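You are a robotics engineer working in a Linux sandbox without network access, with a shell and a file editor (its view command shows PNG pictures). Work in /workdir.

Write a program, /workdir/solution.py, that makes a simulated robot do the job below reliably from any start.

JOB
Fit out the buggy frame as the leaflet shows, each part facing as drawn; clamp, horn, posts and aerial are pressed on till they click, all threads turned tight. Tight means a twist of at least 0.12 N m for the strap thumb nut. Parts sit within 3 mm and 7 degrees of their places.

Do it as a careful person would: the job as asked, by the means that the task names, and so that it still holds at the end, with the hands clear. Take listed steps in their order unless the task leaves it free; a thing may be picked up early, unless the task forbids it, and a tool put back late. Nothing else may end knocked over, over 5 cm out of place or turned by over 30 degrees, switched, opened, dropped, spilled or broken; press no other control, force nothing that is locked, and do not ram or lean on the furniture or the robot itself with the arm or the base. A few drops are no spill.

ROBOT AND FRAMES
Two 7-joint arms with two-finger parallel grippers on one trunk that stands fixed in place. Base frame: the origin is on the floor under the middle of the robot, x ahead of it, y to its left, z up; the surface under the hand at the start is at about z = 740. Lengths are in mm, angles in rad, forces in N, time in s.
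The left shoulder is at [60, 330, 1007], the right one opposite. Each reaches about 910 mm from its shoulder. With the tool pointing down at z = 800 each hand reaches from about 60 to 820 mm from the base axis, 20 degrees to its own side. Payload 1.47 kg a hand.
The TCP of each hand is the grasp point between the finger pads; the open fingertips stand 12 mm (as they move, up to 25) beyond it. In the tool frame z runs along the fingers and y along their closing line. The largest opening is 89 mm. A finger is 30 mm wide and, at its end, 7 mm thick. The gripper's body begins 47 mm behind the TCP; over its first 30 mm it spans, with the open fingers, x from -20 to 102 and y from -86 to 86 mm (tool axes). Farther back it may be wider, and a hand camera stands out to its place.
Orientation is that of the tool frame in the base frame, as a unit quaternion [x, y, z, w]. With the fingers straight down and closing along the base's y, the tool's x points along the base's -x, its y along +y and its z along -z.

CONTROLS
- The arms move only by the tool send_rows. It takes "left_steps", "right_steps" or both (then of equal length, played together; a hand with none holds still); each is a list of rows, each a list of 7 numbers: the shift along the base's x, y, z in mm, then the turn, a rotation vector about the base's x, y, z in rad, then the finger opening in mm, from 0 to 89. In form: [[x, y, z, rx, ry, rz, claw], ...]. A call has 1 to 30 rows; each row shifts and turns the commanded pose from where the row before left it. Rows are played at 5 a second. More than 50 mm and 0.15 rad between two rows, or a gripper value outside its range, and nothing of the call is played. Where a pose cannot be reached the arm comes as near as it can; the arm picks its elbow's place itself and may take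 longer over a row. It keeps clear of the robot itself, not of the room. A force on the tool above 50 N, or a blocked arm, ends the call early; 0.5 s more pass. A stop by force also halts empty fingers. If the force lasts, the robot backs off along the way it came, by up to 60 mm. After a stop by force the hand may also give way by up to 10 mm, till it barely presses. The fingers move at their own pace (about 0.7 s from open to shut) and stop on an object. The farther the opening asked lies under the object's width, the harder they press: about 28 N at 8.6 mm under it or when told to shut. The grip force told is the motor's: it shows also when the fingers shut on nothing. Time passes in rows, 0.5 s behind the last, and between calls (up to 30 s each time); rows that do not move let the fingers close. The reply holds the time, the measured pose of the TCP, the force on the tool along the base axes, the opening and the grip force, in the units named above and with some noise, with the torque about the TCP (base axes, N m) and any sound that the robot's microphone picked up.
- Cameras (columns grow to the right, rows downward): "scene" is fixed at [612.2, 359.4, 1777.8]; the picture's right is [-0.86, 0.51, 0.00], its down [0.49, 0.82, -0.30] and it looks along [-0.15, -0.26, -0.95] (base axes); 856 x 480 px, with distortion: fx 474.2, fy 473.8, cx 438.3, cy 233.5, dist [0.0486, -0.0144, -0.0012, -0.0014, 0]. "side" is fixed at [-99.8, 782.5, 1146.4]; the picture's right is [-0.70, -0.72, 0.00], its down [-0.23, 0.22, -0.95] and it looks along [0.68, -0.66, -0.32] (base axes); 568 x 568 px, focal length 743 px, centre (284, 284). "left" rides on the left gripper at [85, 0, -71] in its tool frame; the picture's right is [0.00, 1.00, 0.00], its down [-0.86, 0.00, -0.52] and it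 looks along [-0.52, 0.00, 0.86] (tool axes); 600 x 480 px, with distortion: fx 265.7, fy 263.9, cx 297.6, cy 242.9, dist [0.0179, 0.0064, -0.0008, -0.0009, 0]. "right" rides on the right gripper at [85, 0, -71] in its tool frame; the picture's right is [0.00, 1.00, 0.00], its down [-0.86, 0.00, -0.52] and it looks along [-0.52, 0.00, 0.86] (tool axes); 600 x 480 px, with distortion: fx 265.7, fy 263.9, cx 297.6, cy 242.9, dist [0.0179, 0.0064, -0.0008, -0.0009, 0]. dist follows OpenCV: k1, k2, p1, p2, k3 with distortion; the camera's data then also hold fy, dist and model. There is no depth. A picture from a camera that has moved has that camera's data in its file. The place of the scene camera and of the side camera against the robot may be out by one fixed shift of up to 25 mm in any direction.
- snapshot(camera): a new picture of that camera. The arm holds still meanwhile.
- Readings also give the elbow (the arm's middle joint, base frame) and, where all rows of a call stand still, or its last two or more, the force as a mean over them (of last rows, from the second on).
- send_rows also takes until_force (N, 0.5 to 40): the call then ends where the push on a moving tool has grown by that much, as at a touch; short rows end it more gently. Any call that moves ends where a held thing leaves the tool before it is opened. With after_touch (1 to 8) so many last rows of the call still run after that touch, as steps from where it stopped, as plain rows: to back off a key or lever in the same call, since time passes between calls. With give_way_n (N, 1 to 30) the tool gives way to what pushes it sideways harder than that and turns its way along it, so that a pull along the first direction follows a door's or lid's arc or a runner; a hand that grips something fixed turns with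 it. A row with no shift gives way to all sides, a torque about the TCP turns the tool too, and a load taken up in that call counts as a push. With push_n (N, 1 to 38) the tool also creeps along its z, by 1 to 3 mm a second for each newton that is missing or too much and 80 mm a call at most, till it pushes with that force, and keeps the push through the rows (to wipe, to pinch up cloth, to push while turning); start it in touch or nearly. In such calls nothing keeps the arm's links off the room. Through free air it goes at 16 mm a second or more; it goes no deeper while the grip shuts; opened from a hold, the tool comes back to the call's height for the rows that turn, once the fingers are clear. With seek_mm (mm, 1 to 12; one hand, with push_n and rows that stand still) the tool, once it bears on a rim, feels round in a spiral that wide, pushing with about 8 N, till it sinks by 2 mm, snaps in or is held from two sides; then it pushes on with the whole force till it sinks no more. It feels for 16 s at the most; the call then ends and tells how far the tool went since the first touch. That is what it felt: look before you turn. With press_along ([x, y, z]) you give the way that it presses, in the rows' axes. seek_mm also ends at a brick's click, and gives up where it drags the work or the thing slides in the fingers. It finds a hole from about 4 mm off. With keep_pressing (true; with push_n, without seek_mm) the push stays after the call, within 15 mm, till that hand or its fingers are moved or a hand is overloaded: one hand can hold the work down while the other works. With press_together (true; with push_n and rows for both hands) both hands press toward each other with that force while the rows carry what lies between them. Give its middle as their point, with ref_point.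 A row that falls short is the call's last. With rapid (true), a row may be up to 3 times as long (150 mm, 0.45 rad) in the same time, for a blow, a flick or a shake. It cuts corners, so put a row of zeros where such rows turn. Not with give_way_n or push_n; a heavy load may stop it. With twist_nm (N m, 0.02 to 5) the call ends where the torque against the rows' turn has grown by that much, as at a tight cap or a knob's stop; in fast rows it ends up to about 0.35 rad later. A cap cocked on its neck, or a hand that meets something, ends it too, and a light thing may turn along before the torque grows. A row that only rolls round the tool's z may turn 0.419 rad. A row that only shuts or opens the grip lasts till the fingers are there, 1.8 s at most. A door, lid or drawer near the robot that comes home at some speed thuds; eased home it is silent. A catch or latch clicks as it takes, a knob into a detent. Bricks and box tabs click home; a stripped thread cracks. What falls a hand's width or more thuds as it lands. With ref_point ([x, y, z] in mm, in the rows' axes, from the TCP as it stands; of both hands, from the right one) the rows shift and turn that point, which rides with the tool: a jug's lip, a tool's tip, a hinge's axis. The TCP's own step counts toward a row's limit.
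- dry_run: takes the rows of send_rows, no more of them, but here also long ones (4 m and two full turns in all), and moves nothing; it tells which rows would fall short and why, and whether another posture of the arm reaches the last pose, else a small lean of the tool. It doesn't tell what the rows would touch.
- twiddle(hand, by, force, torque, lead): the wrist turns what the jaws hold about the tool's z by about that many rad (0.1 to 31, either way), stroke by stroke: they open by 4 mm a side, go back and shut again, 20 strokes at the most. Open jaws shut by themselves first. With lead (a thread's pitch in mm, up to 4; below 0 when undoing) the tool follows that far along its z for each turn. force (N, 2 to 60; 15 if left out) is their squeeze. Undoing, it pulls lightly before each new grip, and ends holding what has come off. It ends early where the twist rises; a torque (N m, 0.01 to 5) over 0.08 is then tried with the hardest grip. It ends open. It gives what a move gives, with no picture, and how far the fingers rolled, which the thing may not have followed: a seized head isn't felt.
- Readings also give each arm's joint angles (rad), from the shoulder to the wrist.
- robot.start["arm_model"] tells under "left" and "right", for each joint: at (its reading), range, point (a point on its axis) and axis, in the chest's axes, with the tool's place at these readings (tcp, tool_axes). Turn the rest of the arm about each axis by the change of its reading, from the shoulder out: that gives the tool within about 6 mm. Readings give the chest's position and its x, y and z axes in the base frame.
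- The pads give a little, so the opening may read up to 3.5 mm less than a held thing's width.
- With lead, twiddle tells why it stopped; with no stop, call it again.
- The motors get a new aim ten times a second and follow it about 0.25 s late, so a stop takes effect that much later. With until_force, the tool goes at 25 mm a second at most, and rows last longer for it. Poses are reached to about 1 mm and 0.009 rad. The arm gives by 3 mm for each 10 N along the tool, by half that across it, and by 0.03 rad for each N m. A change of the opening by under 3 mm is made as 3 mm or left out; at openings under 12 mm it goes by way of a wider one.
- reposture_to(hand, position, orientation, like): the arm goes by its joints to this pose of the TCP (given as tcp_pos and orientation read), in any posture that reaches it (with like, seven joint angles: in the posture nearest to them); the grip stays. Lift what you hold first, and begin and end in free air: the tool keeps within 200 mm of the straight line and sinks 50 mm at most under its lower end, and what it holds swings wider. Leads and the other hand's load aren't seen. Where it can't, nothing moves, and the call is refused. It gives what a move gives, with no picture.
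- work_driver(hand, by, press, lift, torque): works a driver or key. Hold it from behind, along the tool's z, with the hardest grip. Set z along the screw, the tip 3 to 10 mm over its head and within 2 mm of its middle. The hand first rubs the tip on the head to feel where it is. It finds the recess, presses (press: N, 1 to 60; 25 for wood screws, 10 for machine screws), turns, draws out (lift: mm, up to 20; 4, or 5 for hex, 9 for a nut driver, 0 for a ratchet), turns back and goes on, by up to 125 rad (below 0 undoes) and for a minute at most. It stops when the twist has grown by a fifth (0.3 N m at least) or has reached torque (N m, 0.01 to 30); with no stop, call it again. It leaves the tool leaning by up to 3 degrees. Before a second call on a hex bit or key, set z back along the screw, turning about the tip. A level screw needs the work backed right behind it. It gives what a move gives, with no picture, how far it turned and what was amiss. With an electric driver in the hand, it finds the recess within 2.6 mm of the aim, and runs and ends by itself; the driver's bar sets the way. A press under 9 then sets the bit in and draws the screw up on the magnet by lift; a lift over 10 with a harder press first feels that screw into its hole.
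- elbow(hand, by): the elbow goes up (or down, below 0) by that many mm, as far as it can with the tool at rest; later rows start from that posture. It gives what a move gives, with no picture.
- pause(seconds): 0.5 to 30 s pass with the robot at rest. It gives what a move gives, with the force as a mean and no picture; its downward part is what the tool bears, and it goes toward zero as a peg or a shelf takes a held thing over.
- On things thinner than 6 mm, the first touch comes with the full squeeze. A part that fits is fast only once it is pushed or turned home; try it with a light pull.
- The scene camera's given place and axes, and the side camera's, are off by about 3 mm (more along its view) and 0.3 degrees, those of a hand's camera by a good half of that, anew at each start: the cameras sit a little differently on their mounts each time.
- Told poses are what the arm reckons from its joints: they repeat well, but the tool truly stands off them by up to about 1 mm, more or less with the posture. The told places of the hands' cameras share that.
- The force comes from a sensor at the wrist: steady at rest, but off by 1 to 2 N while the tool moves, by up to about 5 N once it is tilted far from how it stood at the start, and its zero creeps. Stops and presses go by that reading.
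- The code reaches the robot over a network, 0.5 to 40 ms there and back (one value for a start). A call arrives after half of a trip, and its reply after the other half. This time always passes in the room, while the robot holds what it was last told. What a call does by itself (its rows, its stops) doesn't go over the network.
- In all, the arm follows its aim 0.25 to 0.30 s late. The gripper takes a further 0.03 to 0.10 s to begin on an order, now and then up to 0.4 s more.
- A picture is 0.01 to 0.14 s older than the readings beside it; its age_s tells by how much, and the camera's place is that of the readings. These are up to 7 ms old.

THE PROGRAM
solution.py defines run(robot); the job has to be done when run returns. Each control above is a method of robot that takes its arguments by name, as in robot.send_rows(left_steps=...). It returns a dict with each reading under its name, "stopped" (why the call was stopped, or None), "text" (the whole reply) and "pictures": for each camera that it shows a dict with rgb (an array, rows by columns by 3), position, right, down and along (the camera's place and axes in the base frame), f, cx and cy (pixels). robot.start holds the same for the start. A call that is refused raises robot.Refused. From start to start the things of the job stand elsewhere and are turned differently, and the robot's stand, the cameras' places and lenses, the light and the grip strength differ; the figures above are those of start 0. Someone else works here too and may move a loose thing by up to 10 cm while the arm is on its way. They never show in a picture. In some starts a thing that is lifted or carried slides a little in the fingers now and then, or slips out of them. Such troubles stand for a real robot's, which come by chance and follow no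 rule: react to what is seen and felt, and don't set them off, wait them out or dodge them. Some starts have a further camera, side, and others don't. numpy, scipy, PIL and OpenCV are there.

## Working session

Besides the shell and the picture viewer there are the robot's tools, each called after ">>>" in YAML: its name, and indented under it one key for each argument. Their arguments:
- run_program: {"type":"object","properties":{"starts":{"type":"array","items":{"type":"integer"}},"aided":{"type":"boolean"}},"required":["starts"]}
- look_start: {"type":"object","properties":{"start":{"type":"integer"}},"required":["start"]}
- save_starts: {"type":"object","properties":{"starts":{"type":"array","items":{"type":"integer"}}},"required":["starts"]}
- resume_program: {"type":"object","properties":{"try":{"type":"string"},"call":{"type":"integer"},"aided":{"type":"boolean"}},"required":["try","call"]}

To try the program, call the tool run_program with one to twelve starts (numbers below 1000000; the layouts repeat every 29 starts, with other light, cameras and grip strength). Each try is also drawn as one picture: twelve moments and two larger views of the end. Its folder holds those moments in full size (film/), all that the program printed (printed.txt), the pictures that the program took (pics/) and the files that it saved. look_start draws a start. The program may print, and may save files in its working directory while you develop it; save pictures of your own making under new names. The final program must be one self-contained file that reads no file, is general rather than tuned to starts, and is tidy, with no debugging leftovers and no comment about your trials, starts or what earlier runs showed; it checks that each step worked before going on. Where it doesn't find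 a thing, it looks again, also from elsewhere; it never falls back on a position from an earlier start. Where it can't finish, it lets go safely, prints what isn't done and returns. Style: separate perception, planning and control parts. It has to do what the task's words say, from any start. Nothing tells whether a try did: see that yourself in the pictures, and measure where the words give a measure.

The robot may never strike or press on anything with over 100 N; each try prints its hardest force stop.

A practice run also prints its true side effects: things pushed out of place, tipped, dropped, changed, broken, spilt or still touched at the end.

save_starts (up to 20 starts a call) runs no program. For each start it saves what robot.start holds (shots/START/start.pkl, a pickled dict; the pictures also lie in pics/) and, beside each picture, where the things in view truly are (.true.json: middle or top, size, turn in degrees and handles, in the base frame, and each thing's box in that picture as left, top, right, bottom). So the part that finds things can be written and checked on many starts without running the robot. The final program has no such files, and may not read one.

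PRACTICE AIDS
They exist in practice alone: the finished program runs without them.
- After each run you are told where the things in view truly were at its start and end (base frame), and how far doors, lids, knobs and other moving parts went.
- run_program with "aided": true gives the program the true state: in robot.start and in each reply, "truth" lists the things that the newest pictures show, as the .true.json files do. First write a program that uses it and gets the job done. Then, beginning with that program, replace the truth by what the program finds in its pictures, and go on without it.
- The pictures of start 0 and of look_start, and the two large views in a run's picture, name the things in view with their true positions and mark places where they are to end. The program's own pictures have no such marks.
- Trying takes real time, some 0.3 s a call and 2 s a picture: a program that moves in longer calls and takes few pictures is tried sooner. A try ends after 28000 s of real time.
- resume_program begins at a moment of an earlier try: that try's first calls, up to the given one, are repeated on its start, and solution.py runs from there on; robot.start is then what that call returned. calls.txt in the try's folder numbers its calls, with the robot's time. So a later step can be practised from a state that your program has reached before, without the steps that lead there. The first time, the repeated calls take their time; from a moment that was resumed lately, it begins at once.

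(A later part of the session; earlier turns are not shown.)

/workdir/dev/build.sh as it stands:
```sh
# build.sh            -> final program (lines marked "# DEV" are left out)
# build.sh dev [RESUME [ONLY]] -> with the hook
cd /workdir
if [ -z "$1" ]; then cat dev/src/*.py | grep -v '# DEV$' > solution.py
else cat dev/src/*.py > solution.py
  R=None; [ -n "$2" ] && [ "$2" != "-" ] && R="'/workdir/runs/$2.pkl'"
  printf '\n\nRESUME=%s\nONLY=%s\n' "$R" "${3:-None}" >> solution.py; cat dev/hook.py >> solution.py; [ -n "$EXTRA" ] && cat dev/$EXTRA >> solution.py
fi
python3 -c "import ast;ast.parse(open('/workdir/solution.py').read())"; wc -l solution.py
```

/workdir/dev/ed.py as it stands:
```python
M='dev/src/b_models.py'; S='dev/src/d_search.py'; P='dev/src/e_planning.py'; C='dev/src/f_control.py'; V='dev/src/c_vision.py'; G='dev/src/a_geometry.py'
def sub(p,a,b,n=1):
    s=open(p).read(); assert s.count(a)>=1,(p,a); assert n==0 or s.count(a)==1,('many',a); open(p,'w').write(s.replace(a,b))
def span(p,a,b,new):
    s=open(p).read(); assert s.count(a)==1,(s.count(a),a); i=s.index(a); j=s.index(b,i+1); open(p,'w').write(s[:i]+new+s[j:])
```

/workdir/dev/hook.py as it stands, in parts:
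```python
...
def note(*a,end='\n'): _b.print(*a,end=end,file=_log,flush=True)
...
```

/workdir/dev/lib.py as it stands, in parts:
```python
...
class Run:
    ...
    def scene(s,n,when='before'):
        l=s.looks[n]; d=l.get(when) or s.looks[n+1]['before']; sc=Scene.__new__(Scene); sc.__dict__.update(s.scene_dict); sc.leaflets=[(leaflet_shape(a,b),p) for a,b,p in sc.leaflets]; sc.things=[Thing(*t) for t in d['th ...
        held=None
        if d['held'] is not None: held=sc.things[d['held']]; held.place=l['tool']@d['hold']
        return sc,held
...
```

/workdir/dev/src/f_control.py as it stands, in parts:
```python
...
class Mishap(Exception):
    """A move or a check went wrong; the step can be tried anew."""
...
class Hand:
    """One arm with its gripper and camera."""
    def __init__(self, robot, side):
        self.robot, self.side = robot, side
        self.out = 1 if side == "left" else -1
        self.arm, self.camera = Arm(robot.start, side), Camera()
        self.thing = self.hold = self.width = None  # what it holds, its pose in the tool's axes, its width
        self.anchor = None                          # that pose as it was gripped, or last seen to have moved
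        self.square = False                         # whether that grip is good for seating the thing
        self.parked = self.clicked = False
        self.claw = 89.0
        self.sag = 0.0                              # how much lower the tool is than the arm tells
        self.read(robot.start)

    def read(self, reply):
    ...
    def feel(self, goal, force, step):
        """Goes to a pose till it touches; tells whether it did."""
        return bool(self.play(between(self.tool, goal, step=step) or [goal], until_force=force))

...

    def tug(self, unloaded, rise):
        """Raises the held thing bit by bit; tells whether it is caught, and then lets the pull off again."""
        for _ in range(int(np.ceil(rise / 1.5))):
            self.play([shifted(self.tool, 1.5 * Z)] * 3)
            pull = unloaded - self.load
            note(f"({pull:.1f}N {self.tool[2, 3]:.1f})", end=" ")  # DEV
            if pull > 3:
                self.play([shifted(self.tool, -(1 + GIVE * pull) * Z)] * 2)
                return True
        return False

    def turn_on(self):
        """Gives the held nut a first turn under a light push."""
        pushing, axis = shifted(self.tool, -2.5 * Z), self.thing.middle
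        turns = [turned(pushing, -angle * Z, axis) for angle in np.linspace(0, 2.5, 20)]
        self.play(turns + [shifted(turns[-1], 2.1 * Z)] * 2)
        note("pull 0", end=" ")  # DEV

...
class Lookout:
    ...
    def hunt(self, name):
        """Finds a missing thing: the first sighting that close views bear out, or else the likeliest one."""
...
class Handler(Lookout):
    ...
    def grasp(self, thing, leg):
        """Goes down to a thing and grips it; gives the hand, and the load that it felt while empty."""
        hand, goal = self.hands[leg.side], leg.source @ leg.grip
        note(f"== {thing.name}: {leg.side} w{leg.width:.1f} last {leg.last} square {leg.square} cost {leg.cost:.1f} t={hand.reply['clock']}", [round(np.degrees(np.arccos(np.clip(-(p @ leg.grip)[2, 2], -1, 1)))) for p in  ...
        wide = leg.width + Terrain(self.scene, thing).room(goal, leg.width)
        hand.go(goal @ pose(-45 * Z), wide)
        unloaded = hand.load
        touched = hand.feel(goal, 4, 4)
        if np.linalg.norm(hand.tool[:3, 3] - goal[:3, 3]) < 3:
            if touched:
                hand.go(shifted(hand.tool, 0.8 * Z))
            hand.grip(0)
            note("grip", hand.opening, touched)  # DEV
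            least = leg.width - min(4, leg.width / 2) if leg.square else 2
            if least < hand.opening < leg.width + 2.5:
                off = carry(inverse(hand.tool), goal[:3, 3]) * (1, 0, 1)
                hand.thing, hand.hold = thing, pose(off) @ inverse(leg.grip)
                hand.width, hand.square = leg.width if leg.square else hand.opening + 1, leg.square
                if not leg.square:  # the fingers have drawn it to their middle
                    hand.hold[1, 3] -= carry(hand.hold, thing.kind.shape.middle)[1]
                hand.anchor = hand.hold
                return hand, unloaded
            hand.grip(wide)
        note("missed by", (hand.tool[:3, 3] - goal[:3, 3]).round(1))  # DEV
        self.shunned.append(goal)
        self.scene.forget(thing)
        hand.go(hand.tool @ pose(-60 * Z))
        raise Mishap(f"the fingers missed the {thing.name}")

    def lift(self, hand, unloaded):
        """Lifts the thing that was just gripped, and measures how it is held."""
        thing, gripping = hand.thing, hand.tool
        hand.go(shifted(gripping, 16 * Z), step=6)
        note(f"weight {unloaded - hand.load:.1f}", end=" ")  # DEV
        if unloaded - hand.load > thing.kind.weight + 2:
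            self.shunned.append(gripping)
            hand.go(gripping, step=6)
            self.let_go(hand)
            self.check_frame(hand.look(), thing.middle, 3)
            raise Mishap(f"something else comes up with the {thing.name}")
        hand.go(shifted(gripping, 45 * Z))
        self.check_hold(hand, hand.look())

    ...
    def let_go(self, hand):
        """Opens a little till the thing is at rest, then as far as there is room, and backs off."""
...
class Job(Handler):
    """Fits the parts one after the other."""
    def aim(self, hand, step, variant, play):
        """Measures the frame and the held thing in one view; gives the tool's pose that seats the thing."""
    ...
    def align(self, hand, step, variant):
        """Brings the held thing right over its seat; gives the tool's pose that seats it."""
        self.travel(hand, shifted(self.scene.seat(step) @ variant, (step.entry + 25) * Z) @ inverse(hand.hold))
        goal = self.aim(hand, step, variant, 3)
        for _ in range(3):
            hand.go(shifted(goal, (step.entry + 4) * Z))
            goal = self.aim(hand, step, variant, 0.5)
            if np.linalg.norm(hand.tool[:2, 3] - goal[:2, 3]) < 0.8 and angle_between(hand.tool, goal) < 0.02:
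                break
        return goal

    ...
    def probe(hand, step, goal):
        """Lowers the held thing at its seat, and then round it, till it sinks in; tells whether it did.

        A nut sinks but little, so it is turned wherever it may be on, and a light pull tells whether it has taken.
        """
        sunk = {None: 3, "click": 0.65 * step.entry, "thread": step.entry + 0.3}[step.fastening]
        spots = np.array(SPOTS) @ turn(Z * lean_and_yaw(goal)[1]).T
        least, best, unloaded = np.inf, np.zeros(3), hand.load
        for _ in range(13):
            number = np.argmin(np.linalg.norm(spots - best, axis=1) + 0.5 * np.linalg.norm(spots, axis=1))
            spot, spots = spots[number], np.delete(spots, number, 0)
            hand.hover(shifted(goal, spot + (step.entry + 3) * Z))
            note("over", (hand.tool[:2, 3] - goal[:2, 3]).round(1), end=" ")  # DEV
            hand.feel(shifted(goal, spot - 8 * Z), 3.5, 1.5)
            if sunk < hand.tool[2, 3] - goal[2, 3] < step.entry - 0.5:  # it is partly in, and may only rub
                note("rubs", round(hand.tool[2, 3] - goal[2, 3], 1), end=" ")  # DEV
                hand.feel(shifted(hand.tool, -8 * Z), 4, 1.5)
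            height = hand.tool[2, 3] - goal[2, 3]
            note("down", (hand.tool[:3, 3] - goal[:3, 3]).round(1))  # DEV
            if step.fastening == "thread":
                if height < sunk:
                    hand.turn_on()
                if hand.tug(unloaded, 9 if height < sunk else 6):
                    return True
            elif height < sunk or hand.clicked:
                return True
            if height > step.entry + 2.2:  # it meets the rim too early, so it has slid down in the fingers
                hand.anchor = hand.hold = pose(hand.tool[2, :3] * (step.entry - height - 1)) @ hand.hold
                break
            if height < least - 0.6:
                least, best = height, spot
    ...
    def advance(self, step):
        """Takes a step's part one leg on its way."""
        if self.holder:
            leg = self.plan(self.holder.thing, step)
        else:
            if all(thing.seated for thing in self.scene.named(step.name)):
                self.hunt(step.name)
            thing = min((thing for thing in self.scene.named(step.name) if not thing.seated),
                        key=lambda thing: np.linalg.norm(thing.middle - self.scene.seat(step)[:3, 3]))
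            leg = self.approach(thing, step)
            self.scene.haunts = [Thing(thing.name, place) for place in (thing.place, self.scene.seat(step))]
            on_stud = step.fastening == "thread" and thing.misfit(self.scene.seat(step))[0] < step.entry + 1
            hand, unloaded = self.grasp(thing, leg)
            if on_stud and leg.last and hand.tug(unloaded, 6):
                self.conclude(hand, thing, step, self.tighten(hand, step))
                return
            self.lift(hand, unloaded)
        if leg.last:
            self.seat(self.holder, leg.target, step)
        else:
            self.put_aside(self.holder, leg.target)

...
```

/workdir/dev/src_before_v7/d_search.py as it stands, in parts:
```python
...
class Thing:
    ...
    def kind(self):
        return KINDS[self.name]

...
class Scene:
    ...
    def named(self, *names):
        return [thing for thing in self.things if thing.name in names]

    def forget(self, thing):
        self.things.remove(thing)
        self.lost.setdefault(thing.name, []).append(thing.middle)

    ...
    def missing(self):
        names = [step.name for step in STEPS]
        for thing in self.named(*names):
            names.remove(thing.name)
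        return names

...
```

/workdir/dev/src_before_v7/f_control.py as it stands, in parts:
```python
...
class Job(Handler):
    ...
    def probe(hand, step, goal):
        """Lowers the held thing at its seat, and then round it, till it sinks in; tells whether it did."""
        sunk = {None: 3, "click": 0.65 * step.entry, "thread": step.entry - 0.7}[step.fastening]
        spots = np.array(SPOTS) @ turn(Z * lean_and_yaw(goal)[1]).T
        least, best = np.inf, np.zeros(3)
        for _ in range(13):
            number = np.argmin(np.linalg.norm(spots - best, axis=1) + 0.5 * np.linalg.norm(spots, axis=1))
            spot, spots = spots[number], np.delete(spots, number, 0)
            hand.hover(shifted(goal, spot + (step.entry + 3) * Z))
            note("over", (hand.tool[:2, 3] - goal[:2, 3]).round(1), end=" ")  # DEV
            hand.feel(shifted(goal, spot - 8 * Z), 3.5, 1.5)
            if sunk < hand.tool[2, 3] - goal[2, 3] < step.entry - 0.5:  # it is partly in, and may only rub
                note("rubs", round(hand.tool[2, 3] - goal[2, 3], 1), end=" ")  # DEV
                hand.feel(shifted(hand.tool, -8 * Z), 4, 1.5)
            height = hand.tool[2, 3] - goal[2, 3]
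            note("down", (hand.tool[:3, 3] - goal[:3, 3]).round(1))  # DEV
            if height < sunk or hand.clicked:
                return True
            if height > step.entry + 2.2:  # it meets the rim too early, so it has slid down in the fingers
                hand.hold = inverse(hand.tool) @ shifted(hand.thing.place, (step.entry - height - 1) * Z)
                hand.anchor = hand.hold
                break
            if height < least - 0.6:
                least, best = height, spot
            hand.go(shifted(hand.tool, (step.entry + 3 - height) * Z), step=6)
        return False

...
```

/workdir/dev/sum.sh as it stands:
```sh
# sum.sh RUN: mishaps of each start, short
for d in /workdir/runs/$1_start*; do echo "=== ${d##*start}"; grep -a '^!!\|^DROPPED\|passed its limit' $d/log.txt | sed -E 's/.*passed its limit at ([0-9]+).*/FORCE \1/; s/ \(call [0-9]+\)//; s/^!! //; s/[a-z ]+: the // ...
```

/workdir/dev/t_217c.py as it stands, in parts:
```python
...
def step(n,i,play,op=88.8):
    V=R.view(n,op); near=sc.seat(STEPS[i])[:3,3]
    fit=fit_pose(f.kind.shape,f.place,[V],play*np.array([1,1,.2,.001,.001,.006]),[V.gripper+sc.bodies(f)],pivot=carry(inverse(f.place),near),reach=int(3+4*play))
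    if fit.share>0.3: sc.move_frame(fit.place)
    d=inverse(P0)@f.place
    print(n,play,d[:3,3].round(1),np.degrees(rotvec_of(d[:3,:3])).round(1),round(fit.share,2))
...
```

>>> run_program:
  starts: [266,240,251,262]
  aided: true

```text
start 266: the program ran to its end; ended at 494 s after 140 calls; force stops 0; side effects: none; picture: runs/071_start266/film.png
truly, at the start (base frame, mm): buggy motor middle [485.0, 250.0, 758.0], turned -53.0 degrees; speed controller middle [746.0, 294.0, 751.0], turned 60.0 degrees; receiver middle [424.0, 166.0, 749.0], turned -30.0 degrees; steering servo middle [359.0, -273.0, 762.0], turned -166.0 degrees; drive pack middle [344.0, 150.0, 751.0], turned -76.0 degrees; pack strap middle [444.0, -103.0, 749.0], turned -93.0 degrees; front buffer middle [491.0, 330.0, 749.0], turned 85.0 degrees; buffer brace middle [359.0, -111.0, 748.0], turned 144.0 degrees; short red damper stay middle [650.0, -253.0, 767.0], turned -90.0 degrees; tall blue damper stay middle [650.0, -309.0, 774.0], turned -90.0 degrees; motor clamp middle [443.0, 81.0, 748.0], turned 23.0 degrees; strap thumb nut middle [340.0, 34.0, 746.0], turned -115.0 degrees; body post middle [538.0, -251.0, 778.0], turned -90.0 degrees; strap thumb nut middle [428.0, -251.0, 746.0], turned -65.0 degrees; body post middle [538.0, -311.0, 778.0], turned -90.0 degrees; servo horn middle [567.0, -219.0, 746.0], turned -1.0 degrees
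truly, at the end (base frame, mm): buggy motor middle [485.0, 250.0, 758.0], turned -53.0 degrees; speed controller middle [746.0, 294.0, 751.0], turned 60.0 degrees; receiver middle [424.0, 166.0, 749.0], turned -30.0 degrees; steering servo middle [359.0, -273.0, 762.0], turned -166.0 degrees; drive pack middle [543.0, 7.0, 755.0], turned 89.0 degrees; pack strap middle [543.0, 7.0, 776.0], turned 89.0 degrees; front buffer middle [491.0, 330.0, 749.0], turned 85.0 degrees; buffer brace middle [359.0, -111.0, 748.0], turned 144.0 degrees; short red damper stay middle [650.0, -253.0, 767.0], turned -90.0 degrees; tall blue damper stay middle [650.0, -309.0, 774.0], turned -90.0 degrees; motor clamp middle [443.0, 81.0, 748.0], turned 23.0 degrees; strap thumb nut middle [543.0, 85.0, 779.0], turned -75.0 degrees; body post middle [538.0, -251.0, 778.0], turned -90.0 degrees; strap thumb nut middle [542.0, -71.0, 779.0], turned 32.0 degrees; body post middle [538.0, -311.0, 778.0], turned -90.0 degrees; servo horn middle [567.0, -219.0, 746.0], turned -1.0 degrees
All parts are fitted.

start 240: the program ran to its end; ended at 492 s after 139 calls; force stops 0; side effects: none; picture: runs/071_start240/film.png
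truly, at the start (base frame, mm): buggy motor middle [473.0, 221.0, 758.0], turned 107.0 degrees; speed controller middle [486.0, 131.0, 751.0], turned -100.0 degrees; receiver middle [822.0, 99.0, 749.0], turned -178.0 degrees; steering servo middle [464.0, -425.0, 762.0], turned 164.0 degrees; drive pack middle [433.0, -20.0, 751.0], turned -21.0 degrees; pack strap middle [384.0, -376.0, 749.0], turned -92.0 degrees; front buffer middle [586.0, 141.0, 749.0], turned -84.0 degrees; buffer brace middle [422.0, -250.0, 748.0], turned 92.0 degrees; short red damper stay middle [709.0, -335.0, 767.0], turned -89.0 degrees; tall blue damper stay middle [710.0, -391.0, 774.0], turned -89.0 degrees; motor clamp middle [608.0, 222.0, 748.0], turned 162.0 degrees; strap thumb nut middle [472.0, -328.0, 746.0], turned -171.0 degrees; body post middle [597.0, -335.0, 778.0], turned -89.0 degrees; strap thumb nut middle [396.0, -186.0, 746.0], turned 0.0 degrees; body post middle [598.0, -395.0, 778.0], turned -89.0 degrees; servo horn middle [412.0, -91.0, 746.0], turned 94.0 degrees
truly, at the end (base frame, mm): buggy motor middle [473.0, 221.0, 758.0], turned 107.0 degrees; speed controller middle [486.0, 131.0, 751.0], turned -100.0 degrees; receiver middle [822.0, 99.0, 749.0], turned -178.0 degrees; steering servo middle [464.0, -425.0, 762.0], turned 164.0 degrees; drive pack middle [588.0, -92.0, 755.0], turned -90.0 degrees; pack strap middle [587.0, -91.0, 776.0], turned 90.0 degrees; front buffer middle [586.0, 141.0, 749.0], turned -84.0 degrees; buffer brace middle [422.0, -250.0, 748.0], turned 92.0 degrees; short red damper stay middle [709.0, -335.0, 767.0], turned -89.0 degrees; tall blue damper stay middle [710.0, -391.0, 774.0], turned -89.0 degrees; motor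 clamp middle [608.0, 222.0, 748.0], turned 162.0 degrees; strap thumb nut middle [588.0, -170.0, 779.0], turned 175.0 degrees; body post middle [597.0, -335.0, 778.0], turned -89.0 degrees; strap thumb nut middle [588.0, -14.0, 779.0], turned 58.0 degrees; body post middle [598.0, -395.0, 778.0], turned -89.0 degrees; servo horn middle [412.0, -91.0, 746.0], turned 94.0 degrees
All parts are fitted.

start 251: the program ran to its end; ended at 583 s after 183 calls; force stops 0; side effects: none; picture: runs/071_start251/film.png
truly, at the start (base frame, mm): buggy motor middle [628.0, 249.0, 758.0], turned -56.0 degrees; speed controller middle [385.0, 281.0, 751.0], turned 125.0 degrees; receiver middle [244.0, -3.0, 749.0], turned -154.0 degrees; steering servo middle [292.0, -213.0, 762.0], turned -88.0 degrees; drive pack middle [306.0, 101.0, 751.0], turned -135.0 degrees; pack strap middle [331.0, -86.0, 749.0], turned -86.0 degrees; front buffer middle [455.0, 220.0, 749.0], turned -175.0 degrees; buffer brace middle [286.0, -115.0, 748.0], turned -1.0 degrees; short red damper stay middle [550.0, -303.0, 767.0], turned -90.0 degrees; tall blue damper stay middle [550.0, -359.0, 774.0], turned -90.0 degrees; motor clamp middle [273.0, 221.0, 748.0], turned -109.0 degrees; strap thumb nut middle [293.0, -300.0, 746.0], turned 72.0 degrees; body post middle [438.0, -301.0, 778.0], turned -90.0 degrees; strap thumb nut middle [512.0, -401.0, 746.0], turned 173.0 degrees; body post middle [438.0, -361.0, 778.0], turned -90.0 degrees; servo horn middle [634.0, -317.0, 746.0], turned 96.0 degrees
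truly, at the end (base frame, mm): buggy motor middle [628.0, 249.0, 758.0], turned -56.0 degrees; speed controller middle [385.0, 281.0, 751.0], turned 125.0 degrees; receiver middle [244.0, -3.0, 749.0], turned -154.0 degrees; steering servo middle [292.0, -213.0, 762.0], turned -88.0 degrees; drive pack middle [442.0, -44.0, 755.0], turned -91.0 degrees; pack strap middle [443.0, -43.0, 776.0], turned -91.0 degrees; front buffer middle [455.0, 220.0, 749.0], turned -175.0 degrees; buffer brace middle [286.0, -115.0, 748.0], turned -1.0 degrees; short red damper stay middle [550.0, -303.0, 767.0], turned -90.0 degrees; tall blue damper stay middle [550.0, -359.0, 774.0], turned -90.0 degrees; motor clamp middle [273.0, 221.0, 748.0], turned -109.0 degrees; strap thumb nut middle [442.0, -122.0, 779.0], turned -9.0 degrees; body post middle [438.0, -301.0, 778.0], turned -90.0 degrees; strap thumb nut middle [444.0, 34.0, 779.0], turned -141.0 degrees; body post middle [438.0, -361.0, 778.0], turned -90.0 degrees; servo horn middle [634.0, -317.0, 746.0], turned 96.0 degrees
All parts are fitted.

start 262: the program ran to its end; ended at 535 s after 161 calls; force stops 0; side effects: none; picture: runs/071_start262/film.png
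truly, at the start (base frame, mm): buggy motor middle [833.0, 365.0, 758.0], turned 89.0 degrees; speed controller middle [370.0, 271.0, 751.0], turned -37.0 degrees; receiver middle [437.0, 260.0, 749.0], turned 170.0 degrees; steering servo middle [360.0, -138.0, 762.0], turned -55.0 degrees; drive pack middle [389.0, 171.0, 751.0], turned -28.0 degrees; pack strap middle [444.0, -62.0, 749.0], turned -84.0 degrees; front buffer middle [544.0, 280.0, 749.0], turned -97.0 degrees; buffer brace middle [364.0, -25.0, 748.0], turned 67.0 degrees; short red damper stay middle [640.0, -199.0, 767.0], turned -92.0 degrees; tall blue damper stay middle [639.0, -255.0, 774.0], turned -92.0 degrees; motor clamp middle [459.0, 364.0, 748.0], turned -150.0 degrees; strap thumb nut middle [358.0, -245.0, 746.0], turned 149.0 degrees; body post middle [528.0, -194.0, 778.0], turned -92.0 degrees; strap thumb nut middle [777.0, -207.0, 746.0], turned 180.0 degrees; body post middle [527.0, -254.0, 778.0], turned -92.0 degrees; servo horn middle [376.0, 55.0, 746.0], turned 135.0 degrees
truly, at the end (base frame, mm): buggy motor middle [833.0, 365.0, 758.0], turned 89.0 degrees; speed controller middle [370.0, 271.0, 751.0], turned -37.0 degrees; receiver middle [437.0, 260.0, 749.0], turned 170.0 degrees; steering servo middle [360.0, -138.0, 762.0], turned -55.0 degrees; drive pack middle [539.0, 55.0, 755.0], turned -90.0 degrees; pack strap middle [540.0, 56.0, 776.0], turned -90.0 degrees; front buffer middle [544.0, 280.0, 749.0], turned -97.0 degrees; buffer brace middle [364.0, -25.0, 748.0], turned 67.0 degrees; short red damper stay middle [640.0, -199.0, 767.0], turned -92.0 degrees; tall blue damper stay middle [639.0, -255.0, 774.0], turned -92.0 degrees; motor clamp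 middle [459.0, 364.0, 748.0], turned -150.0 degrees; strap thumb nut middle [539.0, -23.0, 779.0], turned -113.0 degrees; body post middle [528.0, -194.0, 778.0], turned -92.0 degrees; strap thumb nut middle [539.0, 133.0, 779.0], turned -103.0 degrees; body post middle [527.0, -254.0, 778.0], turned -92.0 degrees; servo horn middle [376.0, 55.0, 746.0], turned 135.0 degrees
All parts are fitted.
```

```bash
cd /workdir; for s in 266 240 251 262; do echo "== $s"; sed -n '/== nut/,$p' runs/071_start$s/log.txt | grep -a -o 'down \[.*\|^([0-9-].*\|^pull.*\|^!!.*\|over \[[^]]*\]\|rubs [0-9.]*' | sed -E 's/twiddled (\[[^]]*\]).*(fingers rolled[^/]*).*/TW \1 \2/' | cut -c1-170 | tr '\n' ' ' | sed 's/over/\nover/g'; echo; done
```

```text
== 266

over [-0.3 -0.6] down [-0.3 -0.2  5. ] pull 0 (2.4N 805.3) (6.1N 806.2) TW [-0.9  0.2 29.5] fingers rolled: 19.548  
over [0.2 0.1] down [-0.4 -0.2  5.4] pull 0 (1.4N 804.4) (6.3N 804.4) TW [-0.5 -0.7 26.6] fingers rolled: 16.406  !! All parts are fitted. (call 140) 
== 240

over [ 0.5 -0.1] down [-0.3  0.1  5.4] pull 0 (2.4N 804.9) (6.3N 805.7) TW [-0.7  0.  31.5] fingers rolled: 17.802  
over [-0.2 -0. ] down [-0.5 -0.2  5.1] pull 0 (2.1N 804.9) (6.6N 805.0) TW [-1.3 -0.1 30.9] fingers rolled: 16.232  !! All parts are fitted. (call 139) 
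== 251

over [ 0.7 -0.7] down [-0.8 -0.6  5. ] pull 0 (2.5N 804.6) (6.4N 805.2) TW [ 1.6  0.3 27.8] fingers rolled: 18.5  
over [-0.2 -0.1] down [-0.2 -0.4  7. ] pull 0 (3.0N 805.1) (6.1N 804.7) TW [-1.1  2.4 31.3] fingers rolled: 18.5  !! All parts are fitted. (call 183) 
== 262

over [-0.8  0. ] down [-0.3 -0.1  5.4] pull 0 (2.4N 804.4) (6.0N 804.8) TW [-0.3 -2.3 29.4] fingers rolled: 19.373  
over [ 0.2 -0. ] down [0.  0.2 5.4] pull 0 (2.0N 804.1) (6.4N 804.5) TW [-2.1  1.3 31.3] fingers rolled: 19.024  !! All parts are fitted. (call 161) 
```

```bash
cd /workdir && cat > dev/x_stud.py <<'E'

_cnt=[0]
_tighten=Job.tighten
def _xt(self,hand,step):
    _cnt[0]+=1
    if _cnt[0]==1:
        th=hand.thing; self.let_go(hand); self.scene.forget(th); raise Mishap('TEST left caught')
    return _tighten(self,hand,step)
Job.tighten=_xt
_turn_on=Hand.turn_on; _c2=[0]
def _xo(self):
    if _cnt[0]>=2 and not _c2[0]:
        _c2[0]=1; job=_job[0]; th=self.thing; job.let_go(self); job.scene.forget(th); raise Mishap('TEST left loose')
    _turn_on(self)
Hand.turn_on=_xo
E
EXTRA=x_stud.py bash dev/build.sh dev - '[4,8,10,11]'
```

```text
2756 solution.py
```

>>> run_program:
  starts: [266,251]
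  aided: true

```text
start 266: the program ran to its end; ended at 2735 s after 1660 calls; force stops 1, the hardest at 52 N; side effects: rp link0 tipped; rp link1 tipped; rp link0 was pushed out of place; rp link1 was pushed out of place; picture: runs/072_start266/film.png
truly, at the start (base frame, mm): buggy motor middle [485.0, 250.0, 758.0], turned -53.0 degrees; speed controller middle [746.0, 294.0, 751.0], turned 60.0 degrees; receiver middle [424.0, 166.0, 749.0], turned -30.0 degrees; steering servo middle [359.0, -273.0, 762.0], turned -166.0 degrees; drive pack middle [344.0, 150.0, 751.0], turned -76.0 degrees; pack strap middle [444.0, -103.0, 749.0], turned -93.0 degrees; front buffer middle [491.0, 330.0, 749.0], turned 85.0 degrees; buffer brace middle [359.0, -111.0, 748.0], turned 144.0 degrees; short red damper stay middle [650.0, -253.0, 767.0], turned -90.0 degrees; tall blue damper stay middle [650.0, -309.0, 774.0], turned -90.0 degrees; motor clamp middle [443.0, 81.0, 748.0], turned 23.0 degrees; strap thumb nut middle [340.0, 34.0, 746.0], turned -115.0 degrees; body post middle [538.0, -251.0, 778.0], turned -90.0 degrees; strap thumb nut middle [428.0, -251.0, 746.0], turned -65.0 degrees; body post middle [538.0, -311.0, 778.0], turned -90.0 degrees; servo horn middle [567.0, -219.0, 746.0], turned -1.0 degrees
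truly, at the end (base frame, mm): buggy motor middle [485.0, 250.0, 758.0], turned -53.0 degrees; speed controller middle [746.0, 294.0, 751.0], turned 60.0 degrees; receiver middle [424.0, 166.0, 749.0], turned -30.0 degrees; steering servo middle [359.0, -273.0, 762.0], turned -166.0 degrees; drive pack middle [542.0, 7.0, 756.0], turned -90.0 degrees; pack strap middle [542.0, 7.0, 776.0], turned -90.0 degrees; front buffer middle [491.0, 330.0, 749.0], turned 85.0 degrees; buffer brace middle [359.0, -111.0, 748.0], turned 144.0 degrees; short red damper stay middle [446.0, -29.0, 759.0], turned -112.0 degrees; tall blue damper stay middle [678.0, -195.0, 752.0], turned 76.0 degrees; motor clamp middle [443.0, 81.0, 748.0], turned 23.0 degrees; strap thumb nut middle [541.0, -71.0, 791.0], turned 45.0 degrees; body post middle [688.0, -337.0, 752.0], turned -131.0 degrees; strap thumb nut middle [542.0, -71.0, 779.0], turned 168.0 degrees; body post middle [677.0, -392.0, 751.0], turned -101.0 degrees; servo horn middle [567.0, -219.0, 746.0], turned -1.0 degrees
nut: TEST left caught
nut: the nut is not found
nut: the nut is not found
nut: the nut is not found
nut: the nut is not found
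Giving up: the nut could not be fitted.
Not done: nut, tall stay, short stay, post, aerial.

start 251: the program ran to its end; ended at 2538 s after 1512 calls; force stops 2, the hardest at 59 N; side effects: none; picture: runs/072_start251/film.png
truly, at the start (base frame, mm): buggy motor middle [628.0, 249.0, 758.0], turned -56.0 degrees; speed controller middle [385.0, 281.0, 751.0], turned 125.0 degrees; receiver middle [244.0, -3.0, 749.0], turned -154.0 degrees; steering servo middle [292.0, -213.0, 762.0], turned -88.0 degrees; drive pack middle [306.0, 101.0, 751.0], turned -135.0 degrees; pack strap middle [331.0, -86.0, 749.0], turned -86.0 degrees; front buffer middle [455.0, 220.0, 749.0], turned -175.0 degrees; buffer brace middle [286.0, -115.0, 748.0], turned -1.0 degrees; short red damper stay middle [550.0, -303.0, 767.0], turned -90.0 degrees; tall blue damper stay middle [550.0, -359.0, 774.0], turned -90.0 degrees; motor clamp middle [273.0, 221.0, 748.0], turned -109.0 degrees; strap thumb nut middle [293.0, -300.0, 746.0], turned 72.0 degrees; body post middle [438.0, -301.0, 778.0], turned -90.0 degrees; strap thumb nut middle [512.0, -401.0, 746.0], turned 173.0 degrees; body post middle [438.0, -361.0, 778.0], turned -90.0 degrees; servo horn middle [634.0, -317.0, 746.0], turned 96.0 degrees
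truly, at the end (base frame, mm): buggy motor middle [628.0, 249.0, 758.0], turned -56.0 degrees; speed controller middle [385.0, 281.0, 751.0], turned 125.0 degrees; receiver middle [244.0, -3.0, 749.0], turned -154.0 degrees; steering servo middle [292.0, -213.0, 762.0], turned -88.0 degrees; drive pack middle [441.0, -42.0, 755.0], turned -91.0 degrees; pack strap middle [441.0, -41.0, 776.0], turned -91.0 degrees; front buffer middle [455.0, 220.0, 749.0], turned -175.0 degrees; buffer brace middle [286.0, -115.0, 748.0], turned -1.0 degrees; short red damper stay middle [564.0, -303.0, 772.0], turned -90.0 degrees; tall blue damper stay middle [553.0, -359.0, 774.0], turned -90.0 degrees; motor clamp middle [273.0, 221.0, 748.0], turned -109.0 degrees; strap thumb nut middle [440.0, -119.0, 779.0], turned 109.0 degrees; body post middle [441.0, -300.0, 778.0], turned -90.0 degrees; strap thumb nut middle [441.0, -119.0, 791.0], turned -7.0 degrees; body post middle [441.0, -360.0, 778.0], turned -90.0 degrees; servo horn middle [634.0, -317.0, 746.0], turned 96.0 degrees
nut: TEST left caught
nut: the right hand was stopped in row 2 (right hand): the force on the tool passed its limit at 59 N (the rea
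nut: the right hand was stopped in row 2 (right hand): the force on the tool passed its limit at 52 N (the rea
nut: the nut is not found
nut: the nut is not where it was
Giving up: the nut could not be fitted.
Not done: nut, tall stay, short stay, post, aerial.
```

```bash
cd /workdir && for s in 251 266; do echo "=========== $s"; sed -n '/TEST left/,$p' runs/072_start$s/log.txt | sed -E 's/TRUE ([^t]*)tilt[^;#]*/T\1/g; s/ \/ .*fingers rolled/ rolled/' | cut -c1-230 | head -64; done
```

```text
=========== 251
!! nut: TEST left caught (call 99)
#26 #27 studied 0.82 1.8 -0.1 -0.0 | 0.0 -0.0 -0.4; T[ 0.3 -0.3  0.2] 
#28 lying 0.89 -0.2 -0.3 0.0 | 0.0 0.0 -0.0; T[ 0.5 -0.   0.2] 
== nut: right w21.8 last False square True cost 3.4 t=208.8 [0, 0] grip 21.6 False
weight 0.4 #29 held 1.00 -0.1 -0.1 0.0 | -0.1 2.2 0.0; T[ 0.3 -0.3 -0.1] 
#30 held 0.84 -0.2 0.1 -0.0 | 0.0 0.5 -0.0; T[-0.2 -0.1  0. ] 
put [ 0.3 -0.1 -0. ]
#31 #32 rests 0.85 [-0.  0.  1.] T[0.3 0.1 0.3] 
#33 lying 0.89 -0.2 -0.2 -0.1 | -0.0 0.0 0.1; T[0.5 0.3 0.3] 
== nut: right w21.8 last True square True cost 1.8 t=239.1 [0, 0] grip 22.0 False
weight 0.3 #34 held 0.85 -0.5 0.0 0.0 | 0.1 3.1 -0.0; T[0.2 0.5 0.4] 
#35 frame 0.76 0.4 -0.8 -0.1 | 0.0 -0.0 -0.0; held 0.64 0.1 -0.1 -0.0 | -0.1 -1.7 0.0; T[ 0.2 -0.1  0.9] 
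sag 0.3 #36 frame 0.77 -0.2 0.2 -0.0 | 0.0 0.0 0.0; held 0.53 -1.7 0.1 -0.0 | -0.0 -1.3 0.0; T[-0.8  1.8  2.2] 
#37 frame 0.77 0.0 -0.1 -0.0 | 0.0 -0.0 -0.1; held 0.55 -0.2 -0.1 0.0 | -0.1 -0.6 0.0; T[0.2 1.9 2.5] 
#38 frame 0.77 -0.1 -0.1 -0.0 | 0.0 0.0 0.0; held 0.46 -0.0 0.1 0.0 | 0.1 -0.2 -0.0; T[-0.1  2.8  2.3] 
[call 154 send_rows stopped: stopped in row 2 (right hand): the force on the tool passed its limit at 59 N (the readings are from after the stop); the commanded pose is now the measured one]

!! nut: the right hand was stopped in row 2 (right hand): the force on the tool passed its limit at 59 N (the readings are from after the stop); the commanded pose is now the measured one (call 154)
still 21.6 #39 frame 0.52 0.6 0.4 0.2 | 0.1 -0.1 0.0; held 0.74 -0.2 -0.0 -0.0 | 0.0 0.0 0.0; T[2.  0.4 2.6] 
sag 0.4 #40 frame 0.52 -0.4 -0.2 0.0 | -0.0 -0.0 0.0; held 0.63 -0.1 0.0 0.0 | 0.0 0.3 -0.0; T[2.2 0.5 2.4] 
#41 frame 0.52 -0.1 0.3 -0.0 | 0.0 0.0 -0.0; held 0.60 0.1 -0.0 0.0 | -0.0 -0.6 -0.0; T[2.1 0.4 2.6] 
#42 frame 0.52 -0.0 0.0 0.0 | 0.0 -0.0 -0.1; held 0.57 0.0 0.0 0.0 | 0.0 -0.1 0.0; T[2.1 0.3 2.7] 
[call 167 send_rows stopped: stopped in row 2 (right hand): the force on the tool passed its limit at 52 N (the readings are from after the stop); the commanded pose is now the measured one]

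!! nut: the right hand was stopped in row 2 (right hand): the force on the tool passed its limit at 52 N (the readings are from after the stop); the commanded pose is now the measured one (call 167)
still 20.9 #43 frame 0.52 0.3 -0.4 0.0 | -0.0 -0.0 -0.1; held 0.77 -0.1 -0.0 -0.0 | -0.0 -0.3 -0.0; T[2.2 0.9 2.8] 
sag 0.5 #44 frame 0.52 -0.0 0.4 0.0 | 0.0 -0.0 0.1; held 0.62 -0.1 0.0 -0.0 | 0.1 0.7 0.0; T[2.4 0.7 2.4] 
over [0.8 0.3] down [ 1.6  0.3 15.1]
(8.0N 813.9) twiddled [ 2.8 -2.3 42.9] stops so far: 2, the hardest at 59 N rolled: 18.151 / strokes: 7
#45 frame 0.70 0.8 -0.2 -0.5 | -0.2 0.0 0.2; twiddled [-1.5  0.  25.8] stops so far: 2, the hardest at 59 N rolled: 18.85 / strokes: 7
#46 frame 0.67 -0.8 0.5 0.1 | -0.1 -0.0 -0.3; twiddled [-0.5  0.4 25.5] stops so far: 2, the hardest at 59 N rolled: 14.067 / strokes: 7 / stopped: the twist at the wrist rose to the torque asked for
#47 frame 0.54 -2.0 2.4 0.3 | 0.1 -0.0 -0.5; T[0.  1.  0.6] 
<<state10 call 190 clock 486.3 real 566 cpu 44>>
hunted nut [ 441. -122.  778.] 0.0
#48 #49 studied False 0.0 T[-1.4  3.5  0.5] 
#50 hunted nut [ 468. -122.  755.] 0.59
#51 #52 studied False 0.59 T[-27.8   2.6  24.1] 
#53 hunted nut [ 436. -142.  751.] 0.54
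#54 #55 studied False 0.54 T[ 4.1 22.8 28.1] 
#56 #57 hunted nut [ 453. -101.  773.] 0.64
#58 #59 studied False 0.64 T[-13.3 -18.1   5.9] 
#60 hunted nut [ 441. -143.  774.] 0.7
#61 #62 studied False 0.7 T[-0.6 23.6  5.3] 
#63 #64 #65 #66 #67 #68 #69 #70 route False unwound [ 0.57 -0.12  0.03  2.02  0.    1.24 -2.54] stops so far: 2, the hardest at 59 N
route True #71 #72 hunted nut [ 422. -125.  795.] 0.49
#73 #74 studied False 0.49 T[18.8  6.  -4.2] 
hunted nut [ 856. -292.  751.] 0.44
studied False 0.44 T[-415.   173.5   40.1] 

!! nut: the nut is not found (call 307)
#75 #76 hunted nut [ 518. -323.  759.] 0.7
#77 #78 studied True 0.71 T[-118.4  179.9   18.1] 
#79 #80 
!! nut: the nut is not where it was (call 330)
#81 hunted nut [ 448. -134.  795.] 0.42
#82 #83 studied False 0.42 T[-7.5 14.9 -4.1] 
#84 #85 hunted nut [ 519. -315.  759.] 0.37
#86 #87 studied True 0.4 T[-94.  184.8   6.3] 
#88 #89 #90 hunted nut [ 444. -108.  779.] 0.63
#91 #92 studied False 0.63 T[ -4.1 -10.6   0.1] 
#93 #94 #95 #96 #97 #98 #99 #100 #101 #102 #103 studied 0.54 -1.1 -1.3 2.0 | -153.3 1.5 5.9; T[-92.7 184.5   8.6] 

!! nut: there is no way to take the nut to its seat from where it was (call 417)
#104 hunted nut [ 450. -138.  795.] 0.46
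=========== 266
!! nut: TEST left caught (call 108)
#28 lying 0.92 1.2 -0.0 -0.0 | -0.0 -0.0 0.4; T[-1.2  0.1  0.2] 
== nut: right w21.8 last True square True cost 1.8 t=179.2 [0, 0] grip 21.6 False
weight 0.1 #29 held 0.78 -0.2 -0.0 0.0 | 0.0 -0.3 0.0; T[-0.9 -0.2 -0.2] 
#30 frame 0.79 -1.2 -0.6 -0.0 | 0.1 -0.0 -0.4; held 0.49 0.3 -0.0 -0.0 | -0.0 3.1 0.0; T[-0.6  0.6  0.1] 
sag 1.8 #31 frame 0.85 0.3 0.4 0.0 | 0.0 -0.0 0.1; held 0.63 -2.3 -0.0 -0.0 | -0.0 0.7 0.0; T[0.4 1.3 1.7] 
#32 frame 0.82 -0.2 0.1 -0.0 | 0.0 -0.0 0.0; held 0.63 -0.3 0.0 -0.0 | 0.0 0.8 0.0; T[0.6 1.4 2.1] 
#33 frame 0.77 -0.0 -0.2 -0.0 | 0.0 0.0 0.0; held 0.63 -0.3 -0.0 -0.0 | 0.0 0.3 -0.0; T[0.6 2.7 2.2] 
over [ 2.  -0.8] [call 130 send_rows stopped: stopped in row 2 (right hand): the force on the tool passed its limit at 52 N (the readings are from after the stop); the commanded pose is now the measured one]
down [ 2.5  0.5 15.7]
(22.8N 814.6) twiddled [-1.   4.9 43.5] stops so far: 1, the hardest at 52 N rolled: 19.722 / strokes: 7
#34 frame 0.68 0.2 0.9 -0.1 | 0.0 0.1 0.1; twiddled [-0.7 -0.8 25.2] stops so far: 1, the hardest at 52 N rolled: 19.024 / strokes: 7
#35 frame 0.64 -0.3 -0.4 -0.2 | 0.1 0.0 -0.2; twiddled [-0.6 -0.  25.9] stops so far: 1, the hardest at 52 N rolled: 9.896 / strokes: 6 / stopped: the twist at the wrist rose to the torque asked for
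#36 frame 0.66 0.7 1.8 0.4 | 0.0 -0.1 0.2; T[-0.1  0.2  0.5] 
<<state10 call 143 clock 391.3 real 461 cpu 34>>
hunted nut [543. -73. 779.] 0.0
#37 #38 studied False 0.0 T[-0.6  2.3  0.4] 
#39 hunted nut [562. -87. 755.] 0.61
#40 #41 studied False 0.61 T[-20.1  15.8  23.6] 
#42 hunted nut [525. -84. 751.] 0.56
#43 #44 studied False 0.56 T[16.6 13.4 28.1] 
#45 #46 hunted nut [567. -75. 763.] 0.65
#47 #48 studied False 0.65 T[-24.8   4.   16.1] 
#49 hunted nut [ 515. -110.  746.] 0.63
#50 #51 studied False 0.63 T[27.3 39.3 33.2] 
#52 #53 #54 #55 #56 #57 #58 #59 #60 #61 
!! nut: the nut is not found (call 229)
#62 #63 hunted nut [566. -69. 755.] 0.72
#64 #65 studied False 0.72 T[-24.2  -1.9  23.6] 
#66 hunted nut [527. -98. 751.] 0.47
#67 #68 studied False 0.47 T[15.  26.9 28.1] 
#69 hunted nut [517. -58. 750.] 0.59
#70 #71 studied False 0.59 T[ 25.2 -13.2  28.8] 
#72 hunted nut [535. -95. 774.] 0.71
#73 #74 studied False 0.71 T[ 6.7 24.2  5.2] 
#75 #76 #77 #78 #79 #80 #81 #82 #83 #84 
!! nut: the nut is not found (call 307)
#85 hunted nut [538. -97. 751.] 0.56
#86 #87 studied False 0.56 T[ 4.2 26.  28.1] 
#88 hunted nut [566. -79. 763.] 0.67
#89 #90 studied False 0.67 T[-23.5   8.   16.1] 
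#91 #92 hunted nut [553. -53. 774.] 0.71
#93 #94 studied False 0.71 T[-10.7 -18.1   5.5] 
#95 hunted nut [544. -96. 774.] 0.64
#96 #97 studied False 0.64 T[-2.3 24.9  5.2] 
#98 #99 hunted nut [551. -82. 795.] 0.5
#100 #101 studied False 0.5 T[-9.8 11.1 -4.3] 
#102 #103 #104 #105 #106 #107 #108 unwound [-1.02 -0.13  0.25  2.03  0.04  1.24  3.05] stops so far: 1, the hardest at 52 N
#109 
!! nut: the nut is not found (call 400)
#110 hunted nut [535. -95. 751.] 0.6
#111 #112 studied False 0.6 T[ 6.5 24.3 28.1] 
#113 hunted nut [580. -68. 755.] 0.54
#114 #115 studied False 0.54 T[-37.9  -2.8  23.6] 
#116 #117 hunted nut [545. -59. 779.] 0.74
#118 #119 studied False 0.74 T[ -3.2 -11.9  -0.2] 
#120 hunted nut [ 516. -101.  751.] 0.58
#121 #122 studied False 0.58 T[25.6 30.1 28.1] 
#123 #124 #125 #126 #127 #128 #129 hunted nut [ 925. -340.  751.] 0.51
#130 #131 studied False 0.51 T[-383.3  269.4   28.1] 
#132 #133 #134 
!! nut: the nut is not found (call 490)
#135 hunted nut [553. -90. 755.] 0.57
#136 #137 studied False 0.57 T[-11.2  19.4  23.6] 
```

```bash
cd /workdir && python3 - <<'E'
import sys; sys.path.insert(0,'dev')
from ed import *
sub(C,'''            if all(thing.seated for thing in self.scene.named(step.name)):
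                self.hunt(step.name)
''','''            if step.name in self.scene.missing():  # even if its twin is at hand, for it may be in the seat
                self.hunt(step.name)
''')
sub(C,'''        self.sag = 0.0                              # how much lower the tool is than the arm tells
''','''        self.sag = 0.0                              # how much lower the tool is than the arm tells
        self.tare = 0.0                             # the load that it last felt in free air
''')
sub(C,'''    def tug(self, unloaded, rise):''','''    def tug(self, rise):''')
sub(C,'''            pull = unloaded - self.load
''','''            pull = self.tare - self.load
''')
sub(C,'''"""Goes down to a thing and grips it; gives the hand, and the load that it felt while empty."""''','''"""Goes down to a thing and grips it; gives the hand."""''')
sub(C,'''        unloaded = hand.load
        touched = hand.feel(goal, 4, 4)''','''        hand.tare = hand.load
        touched = hand.feel(goal, 4, 4)''')
sub(C,"                return hand, unloaded\n","                return hand\n")
sub(C,"def lift(self, hand, unloaded):","def lift(self, hand):")
sub(C,"weight {unloaded - hand.load:.1f}","weight {hand.tare - hand.load:.1f}")
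sub(C,"if unloaded - hand.load > thing.kind.weight + 2:","if hand.tare - hand.load > thing.kind.weight + 2:")
sub(C,'''        goal = self.aim(hand, step, variant, 3)
''','''        hand.tare = hand.load
        goal = self.aim(hand, step, variant, 3)
''')
sub(C,"least, best, unloaded = np.inf, np.zeros(3), hand.load","least, best = np.inf, np.zeros(3)")
sub(C,"hand.tug(unloaded, 9 if","hand.tug(9 if")
sub(C,"hand, unloaded = self.grasp(thing, leg)","hand = self.grasp(thing, leg)")
sub(C,"hand.tug(unloaded, 6)","hand.tug(6)")
sub(C,"self.lift(hand, unloaded)","self.lift(hand)")
sub(C,'''        note("pull 0", end=" ")  # DEV''','''        note("pull 0", round(self.tare - self.load, 1), end=" ")  # DEV''')
sub(C,'''            note("over", (hand.tool[:2, 3] - goal[:2, 3]).round(1), end=" ")  # DEV''','''            note("over", (hand.tool[:2, 3] - goal[:2, 3]).round(1), round(hand.tare - hand.load, 1), end=" ")  # DEV''')
E
grep -n unloaded dev/src/*.py; EXTRA=x_stud.py bash dev/build.sh dev - '[4,8,10,11]'
```

```text
dev/src/f_control.py:120:        unloaded, down = self.load, 0.17 * unit((self.arm.shoulder - start) * (1, 1, 0)) - Z
dev/src/f_control.py:123:            step = (3 if self.load < unloaded + 30 else 1.5) * down + (start - self.tool[:3, 3]) * (0.7, 0.7, 0)
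dev/src/f_control.py:128:            if last or self.load > unloaded + force or self.tool[2, 3] < start[2] - depth:
2758 solution.py
```

>>> run_program:
  starts: [266,251]
  aided: true

```text
start 266: the program ran to its end; ended at 603 s after 249 calls; force stops 0; side effects: none; picture: runs/073_start266/film.png
truly, at the start (base frame, mm): buggy motor middle [485.0, 250.0, 758.0], turned -53.0 degrees; speed controller middle [746.0, 294.0, 751.0], turned 60.0 degrees; receiver middle [424.0, 166.0, 749.0], turned -30.0 degrees; steering servo middle [359.0, -273.0, 762.0], turned -166.0 degrees; drive pack middle [344.0, 150.0, 751.0], turned -76.0 degrees; pack strap middle [444.0, -103.0, 749.0], turned -93.0 degrees; front buffer middle [491.0, 330.0, 749.0], turned 85.0 degrees; buffer brace middle [359.0, -111.0, 748.0], turned 144.0 degrees; short red damper stay middle [650.0, -253.0, 767.0], turned -90.0 degrees; tall blue damper stay middle [650.0, -309.0, 774.0], turned -90.0 degrees; motor clamp middle [443.0, 81.0, 748.0], turned 23.0 degrees; strap thumb nut middle [340.0, 34.0, 746.0], turned -115.0 degrees; body post middle [538.0, -251.0, 778.0], turned -90.0 degrees; strap thumb nut middle [428.0, -251.0, 746.0], turned -65.0 degrees; body post middle [538.0, -311.0, 778.0], turned -90.0 degrees; servo horn middle [567.0, -219.0, 746.0], turned -1.0 degrees
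truly, at the end (base frame, mm): buggy motor middle [485.0, 250.0, 758.0], turned -53.0 degrees; speed controller middle [746.0, 294.0, 751.0], turned 60.0 degrees; receiver middle [424.0, 166.0, 749.0], turned -30.0 degrees; steering servo middle [359.0, -273.0, 762.0], turned -166.0 degrees; drive pack middle [538.0, 11.0, 755.0], turned -89.0 degrees; pack strap middle [538.0, 11.0, 776.0], turned -89.0 degrees; front buffer middle [491.0, 330.0, 749.0], turned 85.0 degrees; buffer brace middle [359.0, -111.0, 748.0], turned 144.0 degrees; short red damper stay middle [650.0, -253.0, 767.0], turned -90.0 degrees; tall blue damper stay middle [650.0, -309.0, 774.0], turned -90.0 degrees; motor clamp middle [443.0, 81.0, 748.0], turned 23.0 degrees; strap thumb nut middle [537.0, 89.0, 779.0], turned 24.0 degrees; body post middle [538.0, -251.0, 778.0], turned -90.0 degrees; strap thumb nut middle [539.0, -67.0, 779.0], turned -150.0 degrees; body post middle [538.0, -311.0, 778.0], turned -90.0 degrees; servo horn middle [567.0, -219.0, 746.0], turned -1.0 degrees
pack: the pack slipped
nut: TEST left caught
nut: TEST left loose
All parts are fitted.

start 251: the program ran to its end; ended at 632 s after 255 calls; force stops 0; side effects: none; picture: runs/073_start251/film.png
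truly, at the start (base frame, mm): buggy motor middle [628.0, 249.0, 758.0], turned -56.0 degrees; speed controller middle [385.0, 281.0, 751.0], turned 125.0 degrees; receiver middle [244.0, -3.0, 749.0], turned -154.0 degrees; steering servo middle [292.0, -213.0, 762.0], turned -88.0 degrees; drive pack middle [306.0, 101.0, 751.0], turned -135.0 degrees; pack strap middle [331.0, -86.0, 749.0], turned -86.0 degrees; front buffer middle [455.0, 220.0, 749.0], turned -175.0 degrees; buffer brace middle [286.0, -115.0, 748.0], turned -1.0 degrees; short red damper stay middle [550.0, -303.0, 767.0], turned -90.0 degrees; tall blue damper stay middle [550.0, -359.0, 774.0], turned -90.0 degrees; motor clamp middle [273.0, 221.0, 748.0], turned -109.0 degrees; strap thumb nut middle [293.0, -300.0, 746.0], turned 72.0 degrees; body post middle [438.0, -301.0, 778.0], turned -90.0 degrees; strap thumb nut middle [512.0, -401.0, 746.0], turned 173.0 degrees; body post middle [438.0, -361.0, 778.0], turned -90.0 degrees; servo horn middle [634.0, -317.0, 746.0], turned 96.0 degrees
truly, at the end (base frame, mm): buggy motor middle [628.0, 249.0, 758.0], turned -56.0 degrees; speed controller middle [385.0, 281.0, 751.0], turned 125.0 degrees; receiver middle [244.0, -3.0, 749.0], turned -154.0 degrees; steering servo middle [292.0, -213.0, 762.0], turned -88.0 degrees; drive pack middle [440.0, -46.0, 755.0], turned -90.0 degrees; pack strap middle [440.0, -45.0, 776.0], turned 91.0 degrees; front buffer middle [455.0, 220.0, 749.0], turned -175.0 degrees; buffer brace middle [286.0, -115.0, 748.0], turned -1.0 degrees; short red damper stay middle [550.0, -303.0, 767.0], turned -90.0 degrees; tall blue damper stay middle [550.0, -359.0, 774.0], turned -90.0 degrees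; motor clamp middle [273.0, 221.0, 748.0], turned -109.0 degrees; strap thumb nut middle [441.0, -124.0, 779.0], turned -13.0 degrees; body post middle [438.0, -301.0, 778.0], turned -90.0 degrees; strap thumb nut middle [440.0, 32.0, 779.0], turned 12.0 degrees; body post middle [438.0, -361.0, 778.0], turned -90.0 degrees; servo horn middle [634.0, -317.0, 746.0], turned 96.0 degrees
nut: TEST left caught
nut: TEST left loose
All parts are fitted.
```

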